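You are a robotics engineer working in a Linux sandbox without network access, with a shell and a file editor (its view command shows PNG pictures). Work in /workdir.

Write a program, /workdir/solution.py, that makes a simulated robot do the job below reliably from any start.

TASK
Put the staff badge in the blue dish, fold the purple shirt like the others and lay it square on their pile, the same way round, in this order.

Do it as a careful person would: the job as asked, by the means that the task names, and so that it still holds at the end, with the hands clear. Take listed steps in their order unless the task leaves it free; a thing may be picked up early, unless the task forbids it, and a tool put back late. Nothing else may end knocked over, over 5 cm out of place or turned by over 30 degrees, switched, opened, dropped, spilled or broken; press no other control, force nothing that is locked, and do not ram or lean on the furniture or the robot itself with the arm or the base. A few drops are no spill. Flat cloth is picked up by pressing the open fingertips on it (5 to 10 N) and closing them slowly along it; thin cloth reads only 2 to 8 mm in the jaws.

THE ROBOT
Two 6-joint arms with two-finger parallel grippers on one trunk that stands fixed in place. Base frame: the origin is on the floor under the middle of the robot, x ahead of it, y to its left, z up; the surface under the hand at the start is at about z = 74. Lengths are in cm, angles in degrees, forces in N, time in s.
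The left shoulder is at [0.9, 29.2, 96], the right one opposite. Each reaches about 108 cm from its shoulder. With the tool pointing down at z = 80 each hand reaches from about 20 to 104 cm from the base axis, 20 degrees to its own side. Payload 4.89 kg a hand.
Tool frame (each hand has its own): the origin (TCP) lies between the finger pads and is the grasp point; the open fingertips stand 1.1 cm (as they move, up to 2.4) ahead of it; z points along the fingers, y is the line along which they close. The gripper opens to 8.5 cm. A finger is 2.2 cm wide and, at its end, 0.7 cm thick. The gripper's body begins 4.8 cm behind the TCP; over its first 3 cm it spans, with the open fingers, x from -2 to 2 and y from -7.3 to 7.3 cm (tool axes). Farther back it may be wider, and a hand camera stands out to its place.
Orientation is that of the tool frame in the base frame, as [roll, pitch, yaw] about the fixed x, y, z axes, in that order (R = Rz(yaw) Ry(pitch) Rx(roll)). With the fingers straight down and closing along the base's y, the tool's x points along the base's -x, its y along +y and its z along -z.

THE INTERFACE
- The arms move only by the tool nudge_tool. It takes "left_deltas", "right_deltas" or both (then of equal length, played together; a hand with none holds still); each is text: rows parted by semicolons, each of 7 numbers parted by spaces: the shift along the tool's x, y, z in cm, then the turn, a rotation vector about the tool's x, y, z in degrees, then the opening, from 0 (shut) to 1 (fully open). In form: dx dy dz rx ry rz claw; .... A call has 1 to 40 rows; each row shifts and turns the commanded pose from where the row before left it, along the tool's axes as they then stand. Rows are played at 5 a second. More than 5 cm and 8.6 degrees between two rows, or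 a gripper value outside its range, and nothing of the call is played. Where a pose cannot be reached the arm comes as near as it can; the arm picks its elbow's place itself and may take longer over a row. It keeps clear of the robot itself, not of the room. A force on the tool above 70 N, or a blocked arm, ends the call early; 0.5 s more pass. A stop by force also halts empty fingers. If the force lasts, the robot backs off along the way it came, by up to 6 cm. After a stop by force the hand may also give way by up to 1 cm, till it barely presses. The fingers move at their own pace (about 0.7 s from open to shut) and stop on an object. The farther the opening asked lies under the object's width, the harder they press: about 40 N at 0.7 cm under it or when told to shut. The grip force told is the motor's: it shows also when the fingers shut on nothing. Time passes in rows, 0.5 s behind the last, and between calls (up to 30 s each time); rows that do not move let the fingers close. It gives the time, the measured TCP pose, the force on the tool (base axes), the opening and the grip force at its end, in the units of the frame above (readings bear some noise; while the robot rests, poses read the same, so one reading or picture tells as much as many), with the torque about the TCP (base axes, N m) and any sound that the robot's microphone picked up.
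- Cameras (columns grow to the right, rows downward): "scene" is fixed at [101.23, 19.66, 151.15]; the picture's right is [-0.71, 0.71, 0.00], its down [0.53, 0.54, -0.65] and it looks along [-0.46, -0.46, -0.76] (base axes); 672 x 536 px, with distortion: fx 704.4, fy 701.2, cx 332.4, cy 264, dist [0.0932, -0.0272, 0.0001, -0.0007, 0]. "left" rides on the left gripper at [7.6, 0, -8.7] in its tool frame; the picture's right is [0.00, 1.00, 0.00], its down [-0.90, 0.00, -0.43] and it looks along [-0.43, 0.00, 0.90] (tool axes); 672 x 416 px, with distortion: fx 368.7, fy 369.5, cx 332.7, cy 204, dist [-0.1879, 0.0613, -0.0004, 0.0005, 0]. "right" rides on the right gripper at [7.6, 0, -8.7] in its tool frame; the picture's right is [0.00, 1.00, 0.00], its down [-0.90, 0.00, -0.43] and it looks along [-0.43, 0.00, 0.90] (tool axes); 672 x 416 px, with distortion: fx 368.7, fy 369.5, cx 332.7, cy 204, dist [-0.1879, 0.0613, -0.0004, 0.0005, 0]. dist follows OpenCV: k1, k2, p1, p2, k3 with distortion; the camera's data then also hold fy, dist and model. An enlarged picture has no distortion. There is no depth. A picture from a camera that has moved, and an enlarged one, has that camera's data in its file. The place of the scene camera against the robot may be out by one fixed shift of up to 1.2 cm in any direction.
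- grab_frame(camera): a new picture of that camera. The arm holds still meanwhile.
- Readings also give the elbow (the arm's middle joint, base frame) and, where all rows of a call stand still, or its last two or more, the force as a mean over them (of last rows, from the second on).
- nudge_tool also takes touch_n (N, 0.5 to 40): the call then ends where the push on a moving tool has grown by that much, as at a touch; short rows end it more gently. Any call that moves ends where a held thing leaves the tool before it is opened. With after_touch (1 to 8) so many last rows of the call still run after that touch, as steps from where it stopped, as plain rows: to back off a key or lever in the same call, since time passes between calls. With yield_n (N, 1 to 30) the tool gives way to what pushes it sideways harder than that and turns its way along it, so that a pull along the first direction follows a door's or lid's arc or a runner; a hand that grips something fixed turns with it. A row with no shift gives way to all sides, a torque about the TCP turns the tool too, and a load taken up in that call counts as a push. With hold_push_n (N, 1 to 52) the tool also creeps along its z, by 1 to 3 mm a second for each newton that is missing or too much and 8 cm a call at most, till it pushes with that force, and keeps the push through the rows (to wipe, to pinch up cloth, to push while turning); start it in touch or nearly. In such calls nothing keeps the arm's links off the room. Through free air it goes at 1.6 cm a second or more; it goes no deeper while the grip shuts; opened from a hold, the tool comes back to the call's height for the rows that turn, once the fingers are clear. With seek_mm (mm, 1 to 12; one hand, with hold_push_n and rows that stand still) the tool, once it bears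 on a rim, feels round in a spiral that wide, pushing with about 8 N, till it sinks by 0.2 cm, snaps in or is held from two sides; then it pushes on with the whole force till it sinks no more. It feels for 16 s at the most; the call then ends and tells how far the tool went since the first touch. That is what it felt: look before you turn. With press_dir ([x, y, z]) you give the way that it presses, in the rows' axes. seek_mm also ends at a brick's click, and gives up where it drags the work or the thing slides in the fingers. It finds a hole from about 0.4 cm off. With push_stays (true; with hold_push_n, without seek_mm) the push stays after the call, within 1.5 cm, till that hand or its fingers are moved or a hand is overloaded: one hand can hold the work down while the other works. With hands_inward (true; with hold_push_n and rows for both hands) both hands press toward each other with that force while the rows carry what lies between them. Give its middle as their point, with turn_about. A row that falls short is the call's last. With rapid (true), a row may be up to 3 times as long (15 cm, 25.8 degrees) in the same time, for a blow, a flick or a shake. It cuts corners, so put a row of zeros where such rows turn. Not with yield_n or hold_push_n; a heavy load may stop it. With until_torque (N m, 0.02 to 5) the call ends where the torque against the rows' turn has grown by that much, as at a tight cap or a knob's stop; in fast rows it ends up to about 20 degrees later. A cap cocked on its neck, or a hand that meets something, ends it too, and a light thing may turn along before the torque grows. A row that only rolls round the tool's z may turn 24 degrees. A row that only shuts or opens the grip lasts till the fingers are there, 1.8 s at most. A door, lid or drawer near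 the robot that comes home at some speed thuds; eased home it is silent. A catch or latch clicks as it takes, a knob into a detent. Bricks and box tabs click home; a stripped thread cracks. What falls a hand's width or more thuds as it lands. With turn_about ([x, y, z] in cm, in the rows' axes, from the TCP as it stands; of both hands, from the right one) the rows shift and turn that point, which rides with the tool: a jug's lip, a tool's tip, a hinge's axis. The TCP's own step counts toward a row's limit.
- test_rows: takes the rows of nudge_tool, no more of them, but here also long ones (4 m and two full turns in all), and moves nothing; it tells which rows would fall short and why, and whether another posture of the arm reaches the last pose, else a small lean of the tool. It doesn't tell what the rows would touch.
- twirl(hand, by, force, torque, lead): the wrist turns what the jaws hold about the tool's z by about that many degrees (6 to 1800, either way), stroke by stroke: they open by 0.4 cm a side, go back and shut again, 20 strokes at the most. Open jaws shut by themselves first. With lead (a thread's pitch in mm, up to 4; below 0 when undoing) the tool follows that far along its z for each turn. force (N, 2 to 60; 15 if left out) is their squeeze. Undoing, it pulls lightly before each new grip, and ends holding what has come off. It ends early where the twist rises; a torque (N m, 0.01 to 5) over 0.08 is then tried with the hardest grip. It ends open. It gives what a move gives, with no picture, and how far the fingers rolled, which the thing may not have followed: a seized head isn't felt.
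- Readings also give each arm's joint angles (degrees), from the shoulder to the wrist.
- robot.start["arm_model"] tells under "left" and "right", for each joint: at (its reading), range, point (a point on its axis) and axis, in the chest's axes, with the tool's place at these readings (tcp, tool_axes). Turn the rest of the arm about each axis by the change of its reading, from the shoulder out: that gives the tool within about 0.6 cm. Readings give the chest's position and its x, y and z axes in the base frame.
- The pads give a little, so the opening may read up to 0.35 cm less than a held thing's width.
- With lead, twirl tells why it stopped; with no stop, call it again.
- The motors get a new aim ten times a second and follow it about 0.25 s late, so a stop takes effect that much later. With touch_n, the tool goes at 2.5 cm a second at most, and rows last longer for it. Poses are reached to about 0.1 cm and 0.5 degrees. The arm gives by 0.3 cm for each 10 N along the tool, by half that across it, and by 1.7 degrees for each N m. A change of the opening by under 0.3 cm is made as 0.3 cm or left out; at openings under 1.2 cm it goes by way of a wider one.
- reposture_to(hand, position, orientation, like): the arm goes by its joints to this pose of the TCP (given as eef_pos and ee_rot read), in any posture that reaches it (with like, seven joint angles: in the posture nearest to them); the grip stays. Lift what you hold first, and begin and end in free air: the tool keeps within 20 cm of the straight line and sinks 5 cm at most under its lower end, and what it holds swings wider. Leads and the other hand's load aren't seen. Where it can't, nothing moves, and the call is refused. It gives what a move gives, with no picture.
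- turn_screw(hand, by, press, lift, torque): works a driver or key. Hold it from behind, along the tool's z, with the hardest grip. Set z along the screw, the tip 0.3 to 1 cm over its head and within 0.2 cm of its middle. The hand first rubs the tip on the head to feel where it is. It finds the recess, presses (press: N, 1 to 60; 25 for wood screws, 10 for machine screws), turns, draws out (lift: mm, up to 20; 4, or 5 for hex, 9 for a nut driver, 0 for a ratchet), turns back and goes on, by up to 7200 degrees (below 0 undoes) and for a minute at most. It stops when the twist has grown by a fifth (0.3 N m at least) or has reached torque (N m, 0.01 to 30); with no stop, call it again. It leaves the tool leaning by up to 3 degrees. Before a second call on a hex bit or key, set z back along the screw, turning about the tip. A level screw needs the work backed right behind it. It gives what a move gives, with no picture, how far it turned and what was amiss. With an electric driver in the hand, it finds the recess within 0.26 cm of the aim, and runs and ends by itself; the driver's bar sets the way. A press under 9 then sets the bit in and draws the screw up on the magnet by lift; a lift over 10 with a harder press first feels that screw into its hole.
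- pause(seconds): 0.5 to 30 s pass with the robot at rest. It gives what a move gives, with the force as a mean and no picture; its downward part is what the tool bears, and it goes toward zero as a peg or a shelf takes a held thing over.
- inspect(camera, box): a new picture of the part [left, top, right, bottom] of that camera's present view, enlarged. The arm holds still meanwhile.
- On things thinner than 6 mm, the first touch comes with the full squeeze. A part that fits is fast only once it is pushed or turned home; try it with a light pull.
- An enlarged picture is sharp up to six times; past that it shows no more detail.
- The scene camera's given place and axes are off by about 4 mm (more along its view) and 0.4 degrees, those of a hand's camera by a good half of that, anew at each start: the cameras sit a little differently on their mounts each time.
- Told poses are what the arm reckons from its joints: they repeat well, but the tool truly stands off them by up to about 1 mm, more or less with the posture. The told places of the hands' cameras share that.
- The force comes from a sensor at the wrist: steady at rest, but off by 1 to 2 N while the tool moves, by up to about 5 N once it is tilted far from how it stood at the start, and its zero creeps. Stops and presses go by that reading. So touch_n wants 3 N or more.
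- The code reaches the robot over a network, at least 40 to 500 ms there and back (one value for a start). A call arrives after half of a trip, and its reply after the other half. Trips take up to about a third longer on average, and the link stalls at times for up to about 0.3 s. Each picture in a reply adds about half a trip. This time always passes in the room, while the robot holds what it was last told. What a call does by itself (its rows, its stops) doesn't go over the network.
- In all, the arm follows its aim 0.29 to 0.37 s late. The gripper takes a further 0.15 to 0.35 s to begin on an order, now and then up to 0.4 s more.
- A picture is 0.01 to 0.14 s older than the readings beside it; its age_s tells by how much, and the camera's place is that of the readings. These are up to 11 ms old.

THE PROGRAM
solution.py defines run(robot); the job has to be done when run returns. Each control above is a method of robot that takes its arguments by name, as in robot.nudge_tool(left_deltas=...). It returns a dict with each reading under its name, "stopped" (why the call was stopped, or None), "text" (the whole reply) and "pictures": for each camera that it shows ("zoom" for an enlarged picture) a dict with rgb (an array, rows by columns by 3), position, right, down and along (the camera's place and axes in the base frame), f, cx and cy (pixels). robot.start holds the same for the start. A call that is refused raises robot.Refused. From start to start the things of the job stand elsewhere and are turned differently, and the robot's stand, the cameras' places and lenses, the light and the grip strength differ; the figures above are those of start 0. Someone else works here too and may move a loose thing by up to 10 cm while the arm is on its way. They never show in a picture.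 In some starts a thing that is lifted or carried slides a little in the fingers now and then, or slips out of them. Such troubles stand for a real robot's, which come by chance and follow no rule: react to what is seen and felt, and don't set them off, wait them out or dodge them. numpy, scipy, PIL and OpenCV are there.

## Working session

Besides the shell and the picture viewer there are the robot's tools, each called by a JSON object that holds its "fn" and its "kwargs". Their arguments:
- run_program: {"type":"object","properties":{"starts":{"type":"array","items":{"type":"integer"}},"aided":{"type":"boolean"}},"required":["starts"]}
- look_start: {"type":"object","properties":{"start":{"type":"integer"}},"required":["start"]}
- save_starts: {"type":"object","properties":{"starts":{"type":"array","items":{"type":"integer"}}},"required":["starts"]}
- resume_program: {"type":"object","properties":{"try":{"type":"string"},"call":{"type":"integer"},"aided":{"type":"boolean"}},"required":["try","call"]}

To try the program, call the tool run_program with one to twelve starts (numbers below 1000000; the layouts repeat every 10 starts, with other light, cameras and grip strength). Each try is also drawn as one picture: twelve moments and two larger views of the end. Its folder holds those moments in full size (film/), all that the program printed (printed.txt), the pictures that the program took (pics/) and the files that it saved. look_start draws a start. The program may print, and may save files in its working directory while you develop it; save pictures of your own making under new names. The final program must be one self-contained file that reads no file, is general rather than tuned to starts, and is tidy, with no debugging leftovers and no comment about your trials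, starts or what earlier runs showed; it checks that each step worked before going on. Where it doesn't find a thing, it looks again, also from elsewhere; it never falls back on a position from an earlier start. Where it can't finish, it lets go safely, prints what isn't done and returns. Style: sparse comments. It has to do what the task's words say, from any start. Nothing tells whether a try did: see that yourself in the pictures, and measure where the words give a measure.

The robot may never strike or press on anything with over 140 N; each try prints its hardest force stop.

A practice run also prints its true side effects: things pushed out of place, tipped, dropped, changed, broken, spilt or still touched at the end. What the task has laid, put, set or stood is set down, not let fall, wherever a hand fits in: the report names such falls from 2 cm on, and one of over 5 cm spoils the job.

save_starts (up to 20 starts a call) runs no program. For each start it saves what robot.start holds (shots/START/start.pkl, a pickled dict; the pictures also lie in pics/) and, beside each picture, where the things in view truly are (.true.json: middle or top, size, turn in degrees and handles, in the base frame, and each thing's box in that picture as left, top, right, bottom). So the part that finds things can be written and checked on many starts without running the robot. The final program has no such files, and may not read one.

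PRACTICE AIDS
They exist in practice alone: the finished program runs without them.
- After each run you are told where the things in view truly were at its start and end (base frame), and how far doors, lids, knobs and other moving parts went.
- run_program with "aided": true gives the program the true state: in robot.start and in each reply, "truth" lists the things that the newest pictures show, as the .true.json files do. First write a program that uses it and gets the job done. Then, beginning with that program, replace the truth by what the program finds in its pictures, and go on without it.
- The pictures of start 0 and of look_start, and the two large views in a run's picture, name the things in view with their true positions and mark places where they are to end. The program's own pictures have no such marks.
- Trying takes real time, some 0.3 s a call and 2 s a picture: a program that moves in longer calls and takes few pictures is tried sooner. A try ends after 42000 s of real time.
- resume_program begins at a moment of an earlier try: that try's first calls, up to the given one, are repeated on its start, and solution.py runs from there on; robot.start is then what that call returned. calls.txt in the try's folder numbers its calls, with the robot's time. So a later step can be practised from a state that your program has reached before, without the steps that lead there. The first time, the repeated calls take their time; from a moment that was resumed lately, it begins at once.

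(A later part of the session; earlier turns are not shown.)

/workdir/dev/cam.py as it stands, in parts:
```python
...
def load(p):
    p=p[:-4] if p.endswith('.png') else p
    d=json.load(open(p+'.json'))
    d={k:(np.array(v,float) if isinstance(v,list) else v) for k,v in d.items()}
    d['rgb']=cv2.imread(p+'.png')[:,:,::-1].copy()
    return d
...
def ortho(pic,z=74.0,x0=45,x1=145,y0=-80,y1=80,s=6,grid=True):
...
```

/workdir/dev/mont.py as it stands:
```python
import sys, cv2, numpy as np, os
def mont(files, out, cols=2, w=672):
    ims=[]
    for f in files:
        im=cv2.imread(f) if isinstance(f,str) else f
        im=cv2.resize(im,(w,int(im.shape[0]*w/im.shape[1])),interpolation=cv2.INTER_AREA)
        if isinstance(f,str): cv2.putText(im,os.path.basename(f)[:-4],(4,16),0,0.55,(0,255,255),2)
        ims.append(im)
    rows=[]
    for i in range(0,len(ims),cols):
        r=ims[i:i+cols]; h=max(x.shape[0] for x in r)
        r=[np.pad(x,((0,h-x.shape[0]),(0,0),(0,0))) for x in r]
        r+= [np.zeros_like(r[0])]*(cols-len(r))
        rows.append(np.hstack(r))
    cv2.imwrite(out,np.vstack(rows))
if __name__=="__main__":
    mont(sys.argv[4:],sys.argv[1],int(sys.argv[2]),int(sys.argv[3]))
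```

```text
    true own ((49.8 -17.7 80.1) (66.8 -6.5 74.2) (64.6 -21.6 74.1) (64.3 -17.3 77.1)) neck (66.2 -3.1 74.4) top 80.5
mid (84.0 -15.8 74.0)
#84 t164 r4976 laid -15.4 (0.4 -0.6 -1.4 -1.8 -1.9 -2.0 -1.4) (34.2 35.3 35.5 35.2 35.0 33.7 21.6) || l (53.4 26.0 106.2) w8.51 F(-0.7 -0.2 0.4) | r (77.2 -13.7 107.9) w8.51 F(-0.6 0.1 -0.1)
    true own ((58.4 -17.6 59.5) (66.9 -6.5 74.2) (64.6 -21.6 74.1) (63.9 -17.6 77.2)) neck (66.4 -2.6 74.2) top 78.4
#88 t173 r5306 pressed || l (78.7 -4.7 74.4) w4.29 F(0.2 1.0 7.0) | r (89.2 -27.8 74.4) w4.25 F(-1.2 -0.3 6.7)
#89 t175 r5455 crease || l (78.7 -4.8 74.6) w0.48 F(0.3 -0.6 10.0) | r (89.3 -27.8 74.6) w0.53 F(-0.2 -1.1 10.0)
    true own ((58.0 -17.1 60.7) (67.3 -6.1 74.1) (65.4 -21.1 74.1) (65.2 -16.8 76.7)) neck (67.8 -2.2 74.2) top 77.9
#92 t179 r5787 lifted || l (67.5 -11.6 110.6) w0.40 F(0.5 -0.4 -0.7) | r (76.1 -34.9 110.6) w0.48 F(-0.4 0.2 -0.9)
    true own ((67.5 -9.5 75.0) (68.2 -7.9 97.9) (72.3 -17.3 87.8) (63.2 -21.9 74.1)) neck (64.0 -5.1 101.9) top 113.3
#96 t186 r6168 swung || l (88.9 14.9 126.9) w0.40 F(0.7 -1.8 -0.5) | r (64.1 14.1 127.1) w0.44 F(0.1 0.6 0.0)
    true own ((87.3 9.7 91.7) (91.2 12.2 113.2) (82.8 10.4 104.8) (82.2 16.0 84.6)) neck (95.3 15.4 119.7) top 130.2
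#101 t197 r7113 draped || l (89.1 7.5 79.6) w0.40 F(-2.4 3.0 2.2) | r (64.4 6.7 79.6) w0.44 F(-0.4 1.3 1.4)
    true own ((87.0 20.4 78.1) (89.8 21.6 78.1) (82.3 29.0 79.2) (82.5 20.0 78.0)) neck (96.4 16.0 78.2) top 82.4
#106 t203 r7303 top ((78.5 19.0) 37.5 29.0 0.0 0.9) ((78.5 19.0) 37.5 28.8 -0.0 0.9) ((79.0 18.5) 35.2 27.4 1.8 0.9) || l (71.5 18.5 115.5) w8.51 F(0.5 0.1 0.3) | r (57.9 -33.2 104.0) w8.51 F(-0.4 0.4 -0.4)
    true own ((87.0 20.4 78.1) (89.8 21.6 78.1) (82.3 29.1 79.1) (82.5 20.0 78.0)) neck (96.4 16.1 78.1) top 82.4
    final {'centre': [76.9, 20.4, 79.2], 'top_z': 82.4}
#111 t215 r7344 end || l (49.7 20.1 87.6) w8.51 F(-2.9 1.0 1.8) | r (58.0 -25.0 103.9) w8.51 F(-0.5 0.1 -0.2)

start 62: the program ran to its end; ended at 134 s after 79 calls; force stops 0; side effects: ws tee is still touched; picture: runs/021_start62/film.png
truly, at the start (base frame, cm): staff badge middle [76.8, -7.5, 74.8], turned -28.0 degrees; dish top [82.4, -46.5, 74.4], turned -69.0 degrees; purple work shirt middle [89.8, -24.8, 77.7], its own corners (two of the hem, then the upper outer ends) [[80.0, -28.8, 74.2], [89.3, -21.5, 74.3], [80.7, -13.5, 74.1], [85.0, -30.5, 74.1]], the middle of its top edge [100.5, -14.6, 74.2], 14% lying open
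truly, at the end (base frame, cm): staff badge middle [82.7, -46.9, 75.2], turned -70.0 degrees; dish top [82.4, -46.5, 74.4], turned -69.0 degrees; purple work shirt middle [66.7, -5.6, 134.9], its own corners (two of the hem, then the upper outer ends) [[71.4, -11.5, 99.0], [60.0, -10.0, 121.1], [66.3, -6.7, 166.9], [69.3, 2.2, 108.1]], the middle of its top edge [58.3, -8.5, 141.4], 7% lying open
6.9) w8.52 F(0.2 0.1 -1.0)
#10 t21 r48 survey 74.0 65.0 -63.3 77.1 ((83.9 23.8) 35.4 27.2 1.3 0.9) (89.5 -24.4) || l (76.3 23.8 117.6) w8.48 F(0.4 0.1 -0.1) | r (60.3 -21.1 126.9) w8.52 F(-0.2 -0.6 -0.6)
#13 t28 r61 badge ((77.0 -7.6) 6.1 3.6 -28.4 1.0) 30 || l (76.3 23.8 117.6) w8.48 F(0.1 0.4 -0.1) | r (68.9 -2.8 87.3) w6.64 F(2.5 -0.7 0.7)
#19 t37 r84 dish ((82.6 -46.8) 12.6 9.8 20.0 1.0) (82.3 -46.0 77.3) || l (76.3 23.8 117.6) w8.48 F(-0.1 0.6 -0.2) | r (78.2 -36.3 86.0) w3.40 F(1.6 -0.4 0.5)
#24 t44 r106 placed ((82.9 -47.2) 5.9 3.6 -70.0 1.0) ((82.6 -46.7) 12.6 9.6 20.0 1.0) || l (76.3 23.8 117.6) w8.48 F(-0.1 0.7 -0.1) | r (79.5 -38.3 87.8) w8.52 F(2.0 -0.4 1.4)
#26 t49 r115 lobes ((83.8 -15.4)) (83.1 -14.3) || l (76.3 23.8 117.6) w8.48 F(-0.2 1.1 -0.2) | r (77.6 -16.4 113.8) w8.52 F(-0.3 -0.4 -0.8)
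#38 t70 r1061 tips (((61.8 -13.6 99.4) 5.8 -107.1) ((74.4 -8.6 106.5) 5.5 -91.2)) || l (53.2 15.3 118.8) w8.48 F(3.4 -1.0 -2.4) | r (65.9 -7.0 170.0) w0.44 F(2.4 1.7 -1.0)
#40 t73 r1282 catch (73.9 -8.6 106.5) (-2.5 1.2) (75.3 -9.3 110.1) || l (74.5 1.4 115.1) w8.48 F(2.7 -0.8 -4.4) | r (65.9 -7.0 170.0) w0.44 F(2.9 1.9 -1.6)
#44 t82 r1801 span 61.1 || l (76.9 16.9 134.0) w0.28 F(1.5 -2.6 0.1) | r (77.0 -45.8 134.1) w0.48 F(4.4 3.2 0.0)
#46 t85 r1956 hem down 1.0 || l (57.0 16.1 118.8) w0.28 F(2.0 -1.2 0.2) | r (56.9 -45.0 118.9) w0.44 F(4.4 1.0 0.2)
#55 t99 r2712 tips (((60.6 -11.6 99.7) 6.0 -70.2) ((74.1 -4.8 106.0) 3.2 -48.5)) || l (53.1 15.3 118.8) w8.52 F(2.9 -0.6 -2.5) | r (66.0 -7.0 170.1) w0.44 F(3.4 1.8 -0.1)
#57 t101 r2791 catch (74.3 -4.6 106.0) (-3.0 2.0) (74.9 -5.0 109.6) || l (67.5 2.5 114.5) w8.52 F(3.4 -0.7 -1.4) | r (66.0 -7.0 170.1) w0.44 F(3.4 1.6 -0.5)
#61 t111 r3261 span 64.3 || l (77.0 18.5 134.0) w0.24 F(2.1 -2.5 -0.1) | r (77.0 -47.4 134.1) w0.40 F(4.7 3.3 -0.1)
#63 t114 r3403 hem down 1.0 || l (57.0 17.6 118.9) w0.24 F(1.4 -1.3 0.3) | r (57.1 -46.7 118.8) w0.36 F(4.0 2.7 0.5)
#72 t128 r4137 tips (((71.8 -9.9 98.8) 8.8 -75.0)) || l (53.2 15.3 118.7) w8.52 F(3.8 -0.3 -2.6) | r (66.1 -7.0 170.0) w0.36 F(0.9 1.4 -1.5)
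#78 t134 r4407 tips (((70.4 -11.3 98.8) 6.8 -96.7)) || l (53.2 15.4 118.7) w8.52 F(3.1 -1.1 -2.1) | r (66.0 -6.9 170.1) w0.36 F(2.9 1.5 -0.2)
TROUBLE the shirt could not be spread by its cuffs
    true own ((71.3 -11.5 99.1) (60.0 -10.0 121.1) (66.3 -6.7 166.9) (69.4 2.2 108.2)) neck (58.2 -8.5 141.4) top 172.5
#79 t134 r4416 end || l (53.2 15.4 118.7) w8.52 F(3.1 -1.1 -2.1) | r (66.0 -6.9 170.1) w0.36 F(2.9 1.5 -0.2)

start 64: the program ran to its end; ended at 204 s after 93 calls; force stops 0; side effects: none; picture: runs/021_start64/film.png
truly, at the start (base frame, cm): staff badge middle [66.2, -13.0, 74.8], turned -9.0 degrees; dish top [85.0, -55.2, 74.4], turned -58.0 degrees; purple work shirt middle [84.8, -29.8, 77.7], its own corners (two of the hem, then the upper outer ends) [[75.0, -33.8, 74.2], [84.3, -26.5, 74.3], [75.7, -18.5, 74.1], [80.0, -35.5, 74.1]], the middle of its top edge [95.5, -19.6, 74.2], 14% lying open; folded purple shirt middle [79.7, 18.9, 76.9], turned -89.0 degrees; folded purple shirt middle [81.5, 18.2, 74.9], turned -91.0 degrees
truly, at the end (base frame, cm): staff badge middle [85.3, -55.2, 75.2], turned -58.0 degrees; dish top [85.0, -55.2, 74.4], turned -58.0 degrees; purple work shirt middle [86.8, -22.6, 75.7], its own corners (two of the hem, then the upper outer ends) [[76.5, -5.4, 78.4], [73.1, -35.8, 74.2], [89.6, -47.4, 76.1], [78.7, -3.1, 76.4]], the middle of its top edge [82.5, -21.9, 74.6], 31% lying open; blue dish middle [85.0, -55.2, 75.2], turned -58.0 degrees; folded purple shirt middle [79.7, 18.9, 76.9], turned -89.0 degrees; folded purple shirt middle [81.5, 18.2, 74.9], turned -91.0 degrees
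-0.5 -0.8) | r (78.9 -46.5 85.9) w3.41 F(-0.2 -1.2 -0.4)
#24 t51 r122 placed ((85.7 -55.5) 5.7 3.5 -58.0 1.0) ((85.3 -55.5) 12.2 9.3 32.2 1.0) || l (71.5 18.5 117.5) w8.53 F(-0.4 -0.1 -0.4) | r (80.6 -47.7 87.8) w8.53 F(-0.1 -0.6 0.6)
#26 t56 r135 lobes ((78.9 -20.9)) (78.2 -19.8) || l (71.5 18.5 117.5) w8.53 F(0.1 -0.4 -0.7) | r (74.4 -21.8 113.7) w8.53 F(0.1 0.3 0.0)
#38 t81 r1295 tips (((62.0 -13.6 100.8) 5.5 -106.5) ((75.0 -5.2 106.4) 6.0 -89.8)) || l (53.1 15.2 118.7) w8.53 F(1.2 -1.1 2.6) | r (66.0 -7.0 170.0) w0.47 F(0.1 -0.1 1.6)
#40 t85 r1442 catch (74.0 -5.2 106.2) (-2.8 0.2) (75.6 -5.9 110.0) || l (75.0 4.6 114.8) w8.53 F(0.2 -0.9 1.4) | r (66.0 -7.0 170.1) w0.47 F(-0.1 -0.4 1.6)
#44 t97 r2063 span 64.1 || l (72.1 11.8 133.9) w0.25 F(1.3 -4.4 2.1) | r (72.1 -53.9 134.1) w0.47 F(-0.5 1.6 1.2)
#46 t100 r2278 hem down 1.0 || l (52.0 11.0 118.9) w0.25 F(0.8 -3.7 1.9) | r (51.9 -53.1 119.0) w0.47 F(0.0 0.6 1.4)
#55 t116 r3117 tips (((71.3 -10.5 99.6) 7.0 -56.0) ((74.3 -2.3 105.9) 3.0 -45.8)) || l (53.1 15.3 118.7) w8.49 F(1.1 -1.2 2.7) | r (66.0 -7.0 170.0) w0.43 F(-0.3 -0.8 1.1)
#57 t119 r3244 catch (74.1 -2.4 106.0) (-3.5 0.8) (74.7 -2.8 109.5) || l (67.3 4.7 114.4) w8.49 F(0.6 -1.2 3.0) | r (66.0 -7.0 170.1) w0.43 F(-0.1 -1.0 1.0)
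#61 t130 r3761 span 64.0 || l (72.0 11.7 134.0) w0.25 F(1.3 -4.8 2.0) | r (72.0 -53.9 134.1) w0.47 F(-0.1 1.6 0.5)
#63 t133 r3972 hem down 1.0 || l (52.0 11.0 118.9) w0.25 F(1.0 -3.3 2.7) | r (52.1 -53.1 118.7) w0.47 F(-0.1 0.6 1.4)
#72 t150 r4859 tips (((70.1 -8.1 99.5) 3.2 -76.1) ((68.2 1.9 105.6) 0.5 -104.0)) || l (53.1 15.3 118.7) w8.53 F(0.7 -1.4 2.6) | r (66.0 -7.1 170.0) w0.43 F(-0.2 0.1 1.7)
#74 t154 r5057 catch (68.2 1.9 105.8) (-3.2 3.2) (68.2 1.2 109.2) || l (70.7 11.6 114.1) w8.53 F(-0.4 -0.7 0.7) | r (66.0 -7.1 170.0) w0.43 F(0.1 0.0 0.9)
#78 t167 r5768 span 63.2 || l (71.9 11.5 134.0) w0.31 F(1.0 -5.2 1.8) | r (72.0 -53.4 134.0) w0.47 F(-0.5 2.3 0.9)
#80 t170 r5957 hem down 1.0 || l (52.0 10.5 119.0) w0.28 F(0.5 -3.8 1.9) | r (52.1 -52.8 118.7) w0.47 F(-0.3 0.9 1.4)
lane -23.587921543347047
    SHORT #84 right (43.2 -38.9 92.3) (44.7 -39.1 92.4)
#86 t184 r6533 hem {left:(-1.3 2.8), right:(-41.1 2.1)} || l (43.8 -7.9 91.5) w8.53 F(0.6 -2.0 1.7) | r (45.4 -39.5 91.7) w8.53 F(0.0 -0.9 1.0)
#87 t191 r6745 edge grasp || l (59.4 -1.4 74.3) w0.31 F(1.2 -2.4 3.2) | r (58.7 -41.1 74.4) w0.28 F(-0.1 -1.6 2.3)
#93 t203 r7498 end || l (79.5 -10.3 95.4) w6.04 F(0.0 -0.7 -0.7) | r (80.0 -36.6 95.5) w6.01 F(0.1 0.9 -0.3)
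```

```bash
cd /workdir/dev; cat fin.py; cat st.py; cat ov.py; ls /workdir/runs/021_start50/pics; python3 fin.py 021 5
```

```text
import sys,glob
from cam import *
from mont import mont
OFF={0:(0,0),1:(0,0),5:(0,0),2:(5,-5),7:(5,-5),3:(5,-15),4:(0,-10),6:(0,-10),8:(0,-10),9:(0,-10)}
ims=[]
for d in sorted(glob.glob('../runs/%s_start*'%sys.argv[1])):
    n=int(d.split('start')[-1]); ox,oy=OFF[n%10]
    f=sorted(glob.glob(d+'/pics/*_left.png'))[-2]
    im=ortho(load(f),80.5,54+ox,104+ox,5+oy,55+oy,9)[:,:,::-1].copy()
    cv2.putText(im,str(n),(30,40),0,1,(0,255,255),2)
    ims.append(im)
mont(ims,'../tmp/m.png',int(sys.argv[2]) if len(sys.argv)>2 else 4,450)
import sys,glob
from cam import *
from mont import mont
OFF={0:(0,0),1:(0,0),5:(0,0),2:(5,-5),7:(5,-5),3:(5,-15),4:(0,-10),6:(0,-10),8:(0,-10),9:(0,-10)}
# st.py run cam idx(neg) cols width [raw]
ims=[]
for d in sorted(glob.glob('../runs/%s_start*'%sys.argv[1])):
    n=int(d.split('start')[-1]); ox,oy=OFF[n%10]
    fs=sorted(glob.glob(d+'/pics/*_%s.png'%sys.argv[2]))
    for k in sys.argv[3].split(','):
        f=fs[int(k)]
        im=cv2.imread(f) if len(sys.argv)>6 else ortho(load(f),75,50+ox,105+ox,-50+oy,22+oy,8)[:,:,::-1].copy()
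        cv2.putText(im,"%d %s"%(n,f[-13:-4]),(30,40),0,1,(0,255,255),2)
        ims.append(im)
mont(ims,'../tmp/m.png',int(sys.argv[4]),int(sys.argv[5]))
import sys,glob
from cam import *
from mont import mont
# ov.py run x0 x1 y0 y1 z cols width names...   (names ending in ! are shown raw)
R='../runs/%s/pics/'%sys.argv[1]; b=list(map(float,sys.argv[2:7]))
ims=[]
for n in sys.argv[9:]:
    f=glob.glob(R+'%03d_*.png'%int(n.strip('!')))[0]
    ims.append(f if n.endswith('!') else ortho(load(f),b[4],*b[:4],9)[:,:,::-1].copy())
mont(ims,'../tmp/m.png',int(sys.argv[7]),int(sys.argv[8]))
000_left.json
000_left.png
000_right.json
000_right.png
000_scene.json
000_scene.png
002_left.json
002_left.png
003_right.json
003_right.png
013_left.json
013_left.png
017_right.json
017_right.png
024_right.json
024_right.png
031_right.json
031_right.png
033_right.json
033_right.png
044_left.json
044_left.png
046_left.json
046_left.png
048_left.json
048_left.png
051_left.json
051_left.png
059_scene.json
059_scene.png
066_left.json
066_left.png
067_right.json
067_right.png
073_scene.json
073_scene.png
078_scene.json
078_scene.png
081_left.json
081_left.png
085_right.json
085_right.png
091_scene.json
091_scene.png
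096_scene.json
096_scene.png
101_scene.json
101_scene.png
104_right.json
104_right.png
105_scene.json
105_scene.png
111_scene.json
111_scene.png
114_scene.json
114_scene.png
118_scene.json
118_scene.png
124_scene.json
124_scene.png
128_left.json
128_left.png
131_right.json
131_right.png
134_left.json
134_left.png
```

View /workdir/tmp/m.png

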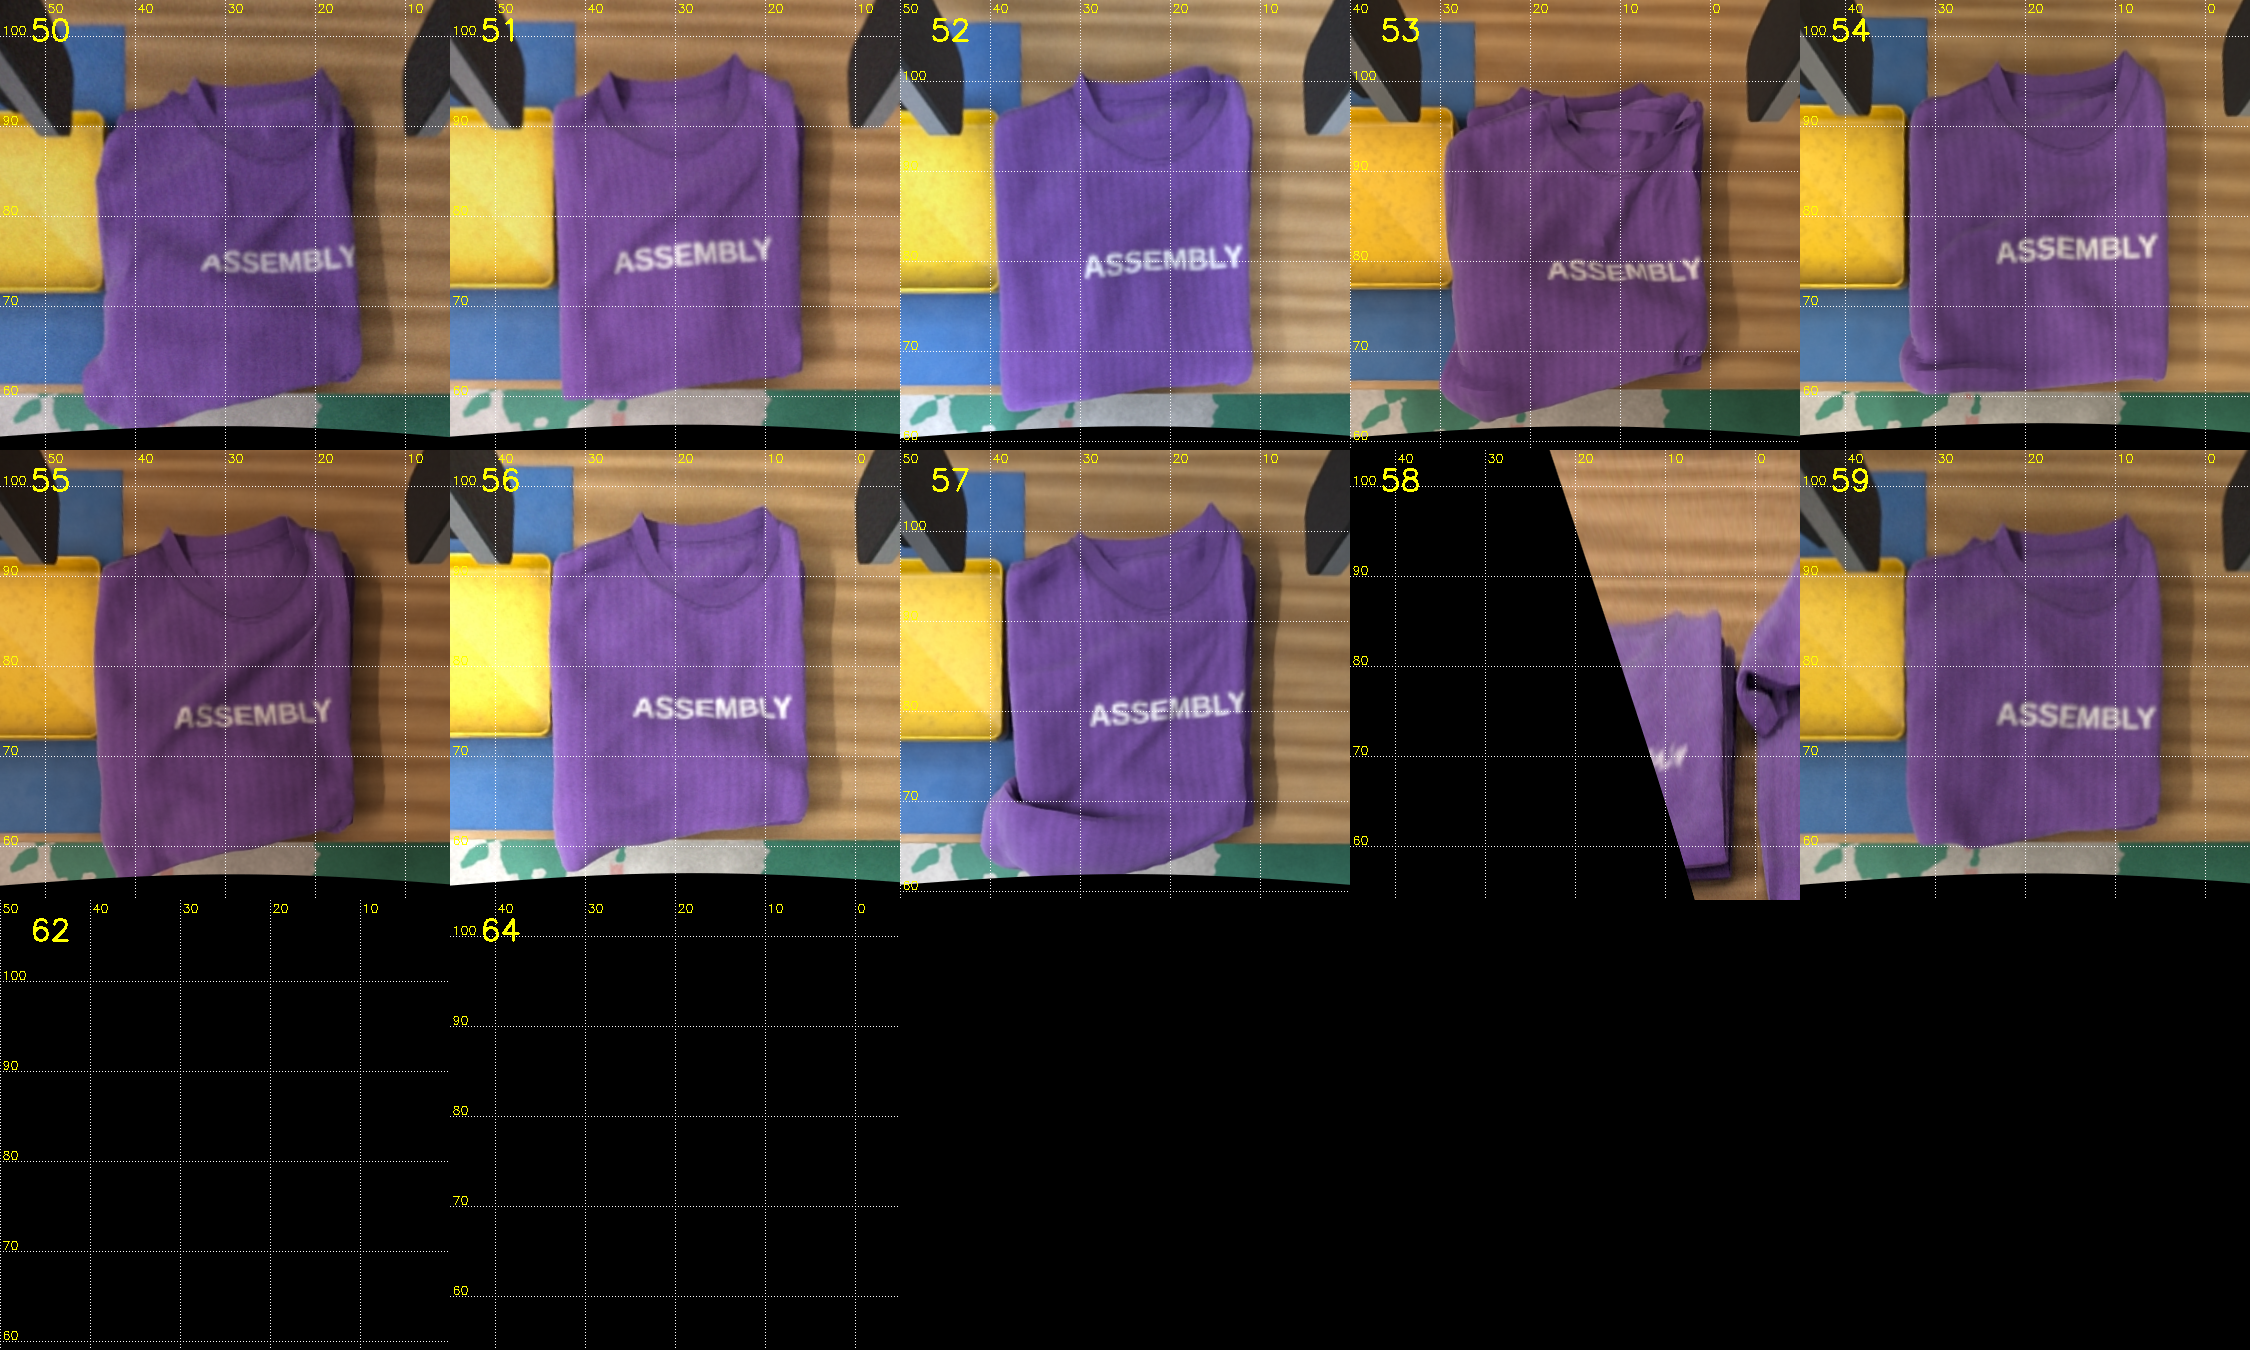

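```bash
cd /workdir/dev; cat > st2.py <<'E'
import sys,glob,re
from cam import *
from mont import mont
OFF={0:(0,0),1:(0,0),5:(0,0),2:(5,-5),7:(5,-5),3:(5,-15),4:(0,-10),6:(0,-10),8:(0,-10),9:(0,-10)}
# st2.py run starts cam idx,idx cols width [raw | x0 x1 y0 y1 z]
ims=[]
for n in sys.argv[2].split(','):
    d='../runs/%s_start%s'%(sys.argv[1],n); n=int(n); ox,oy=OFF[n%10]
    fs=sorted(glob.glob(d+'/pics/*_%s.png'%sys.argv[3]))
    for k in sys.argv[4].split(','):
        f=fs[int(k)]
        if len(sys.argv)==8: im=cv2.imread(f)
        else:
            b=list(map(float,sys.argv[7:12])) if len(sys.argv)>8 else [50,105,-50,22,75]
            im=ortho(load(f),b[4],b[0]+ox,b[1]+ox,b[2]+oy,b[3]+oy,9)[:,:,::-1].copy()
        cv2.putText(im,"%d %s"%(n,f[-13:-4]),(30,40),0,1,(0,255,255),2)
        ims.append(im)
mont(ims,'../tmp/m.png',int(sys.argv[5]),int(sys.argv[6]))
E
python3 st2.py 021 50,51,52,53,54,55,56,57,59 right -2 3 600 50 102 -38 18 76
```

```text
(no output)
```

View /workdir/tmp/m.png

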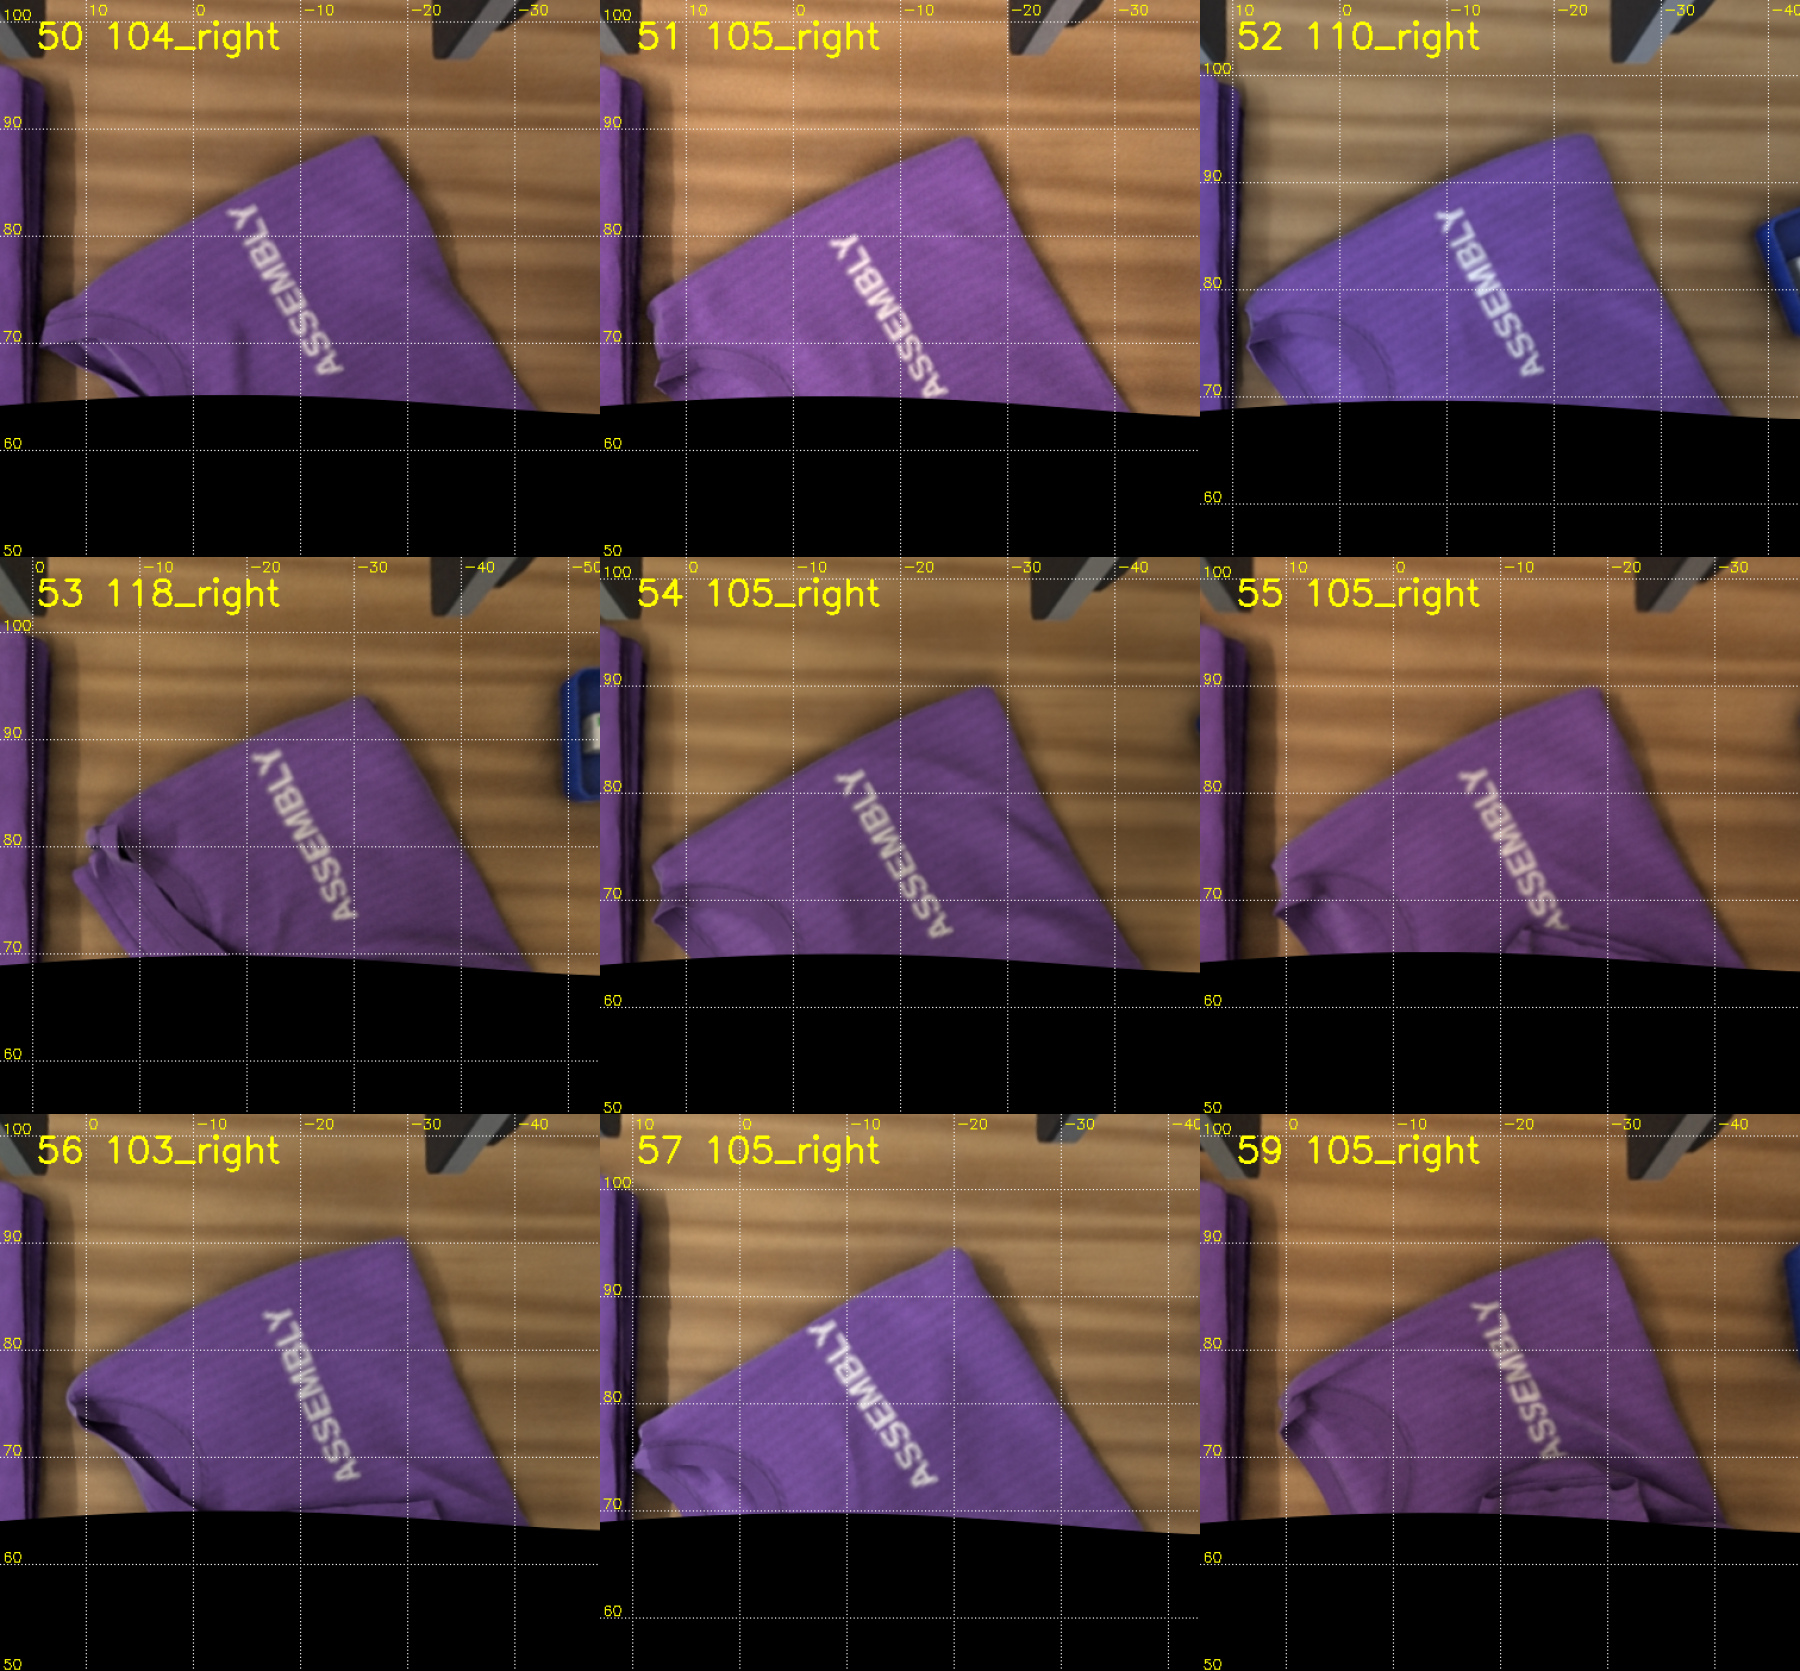

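```bash
cd /workdir/dev; python3 st2.py 021 51,50,57,58 scene 3,4,5,6,7 5 440 raw; cp ../tmp/m.png ../tmp/m1.png; python3 st2.py 021 51,50,57,55 scene -5,-4,-3,-2,-1 5 440 raw
```

```text
(no output)
```

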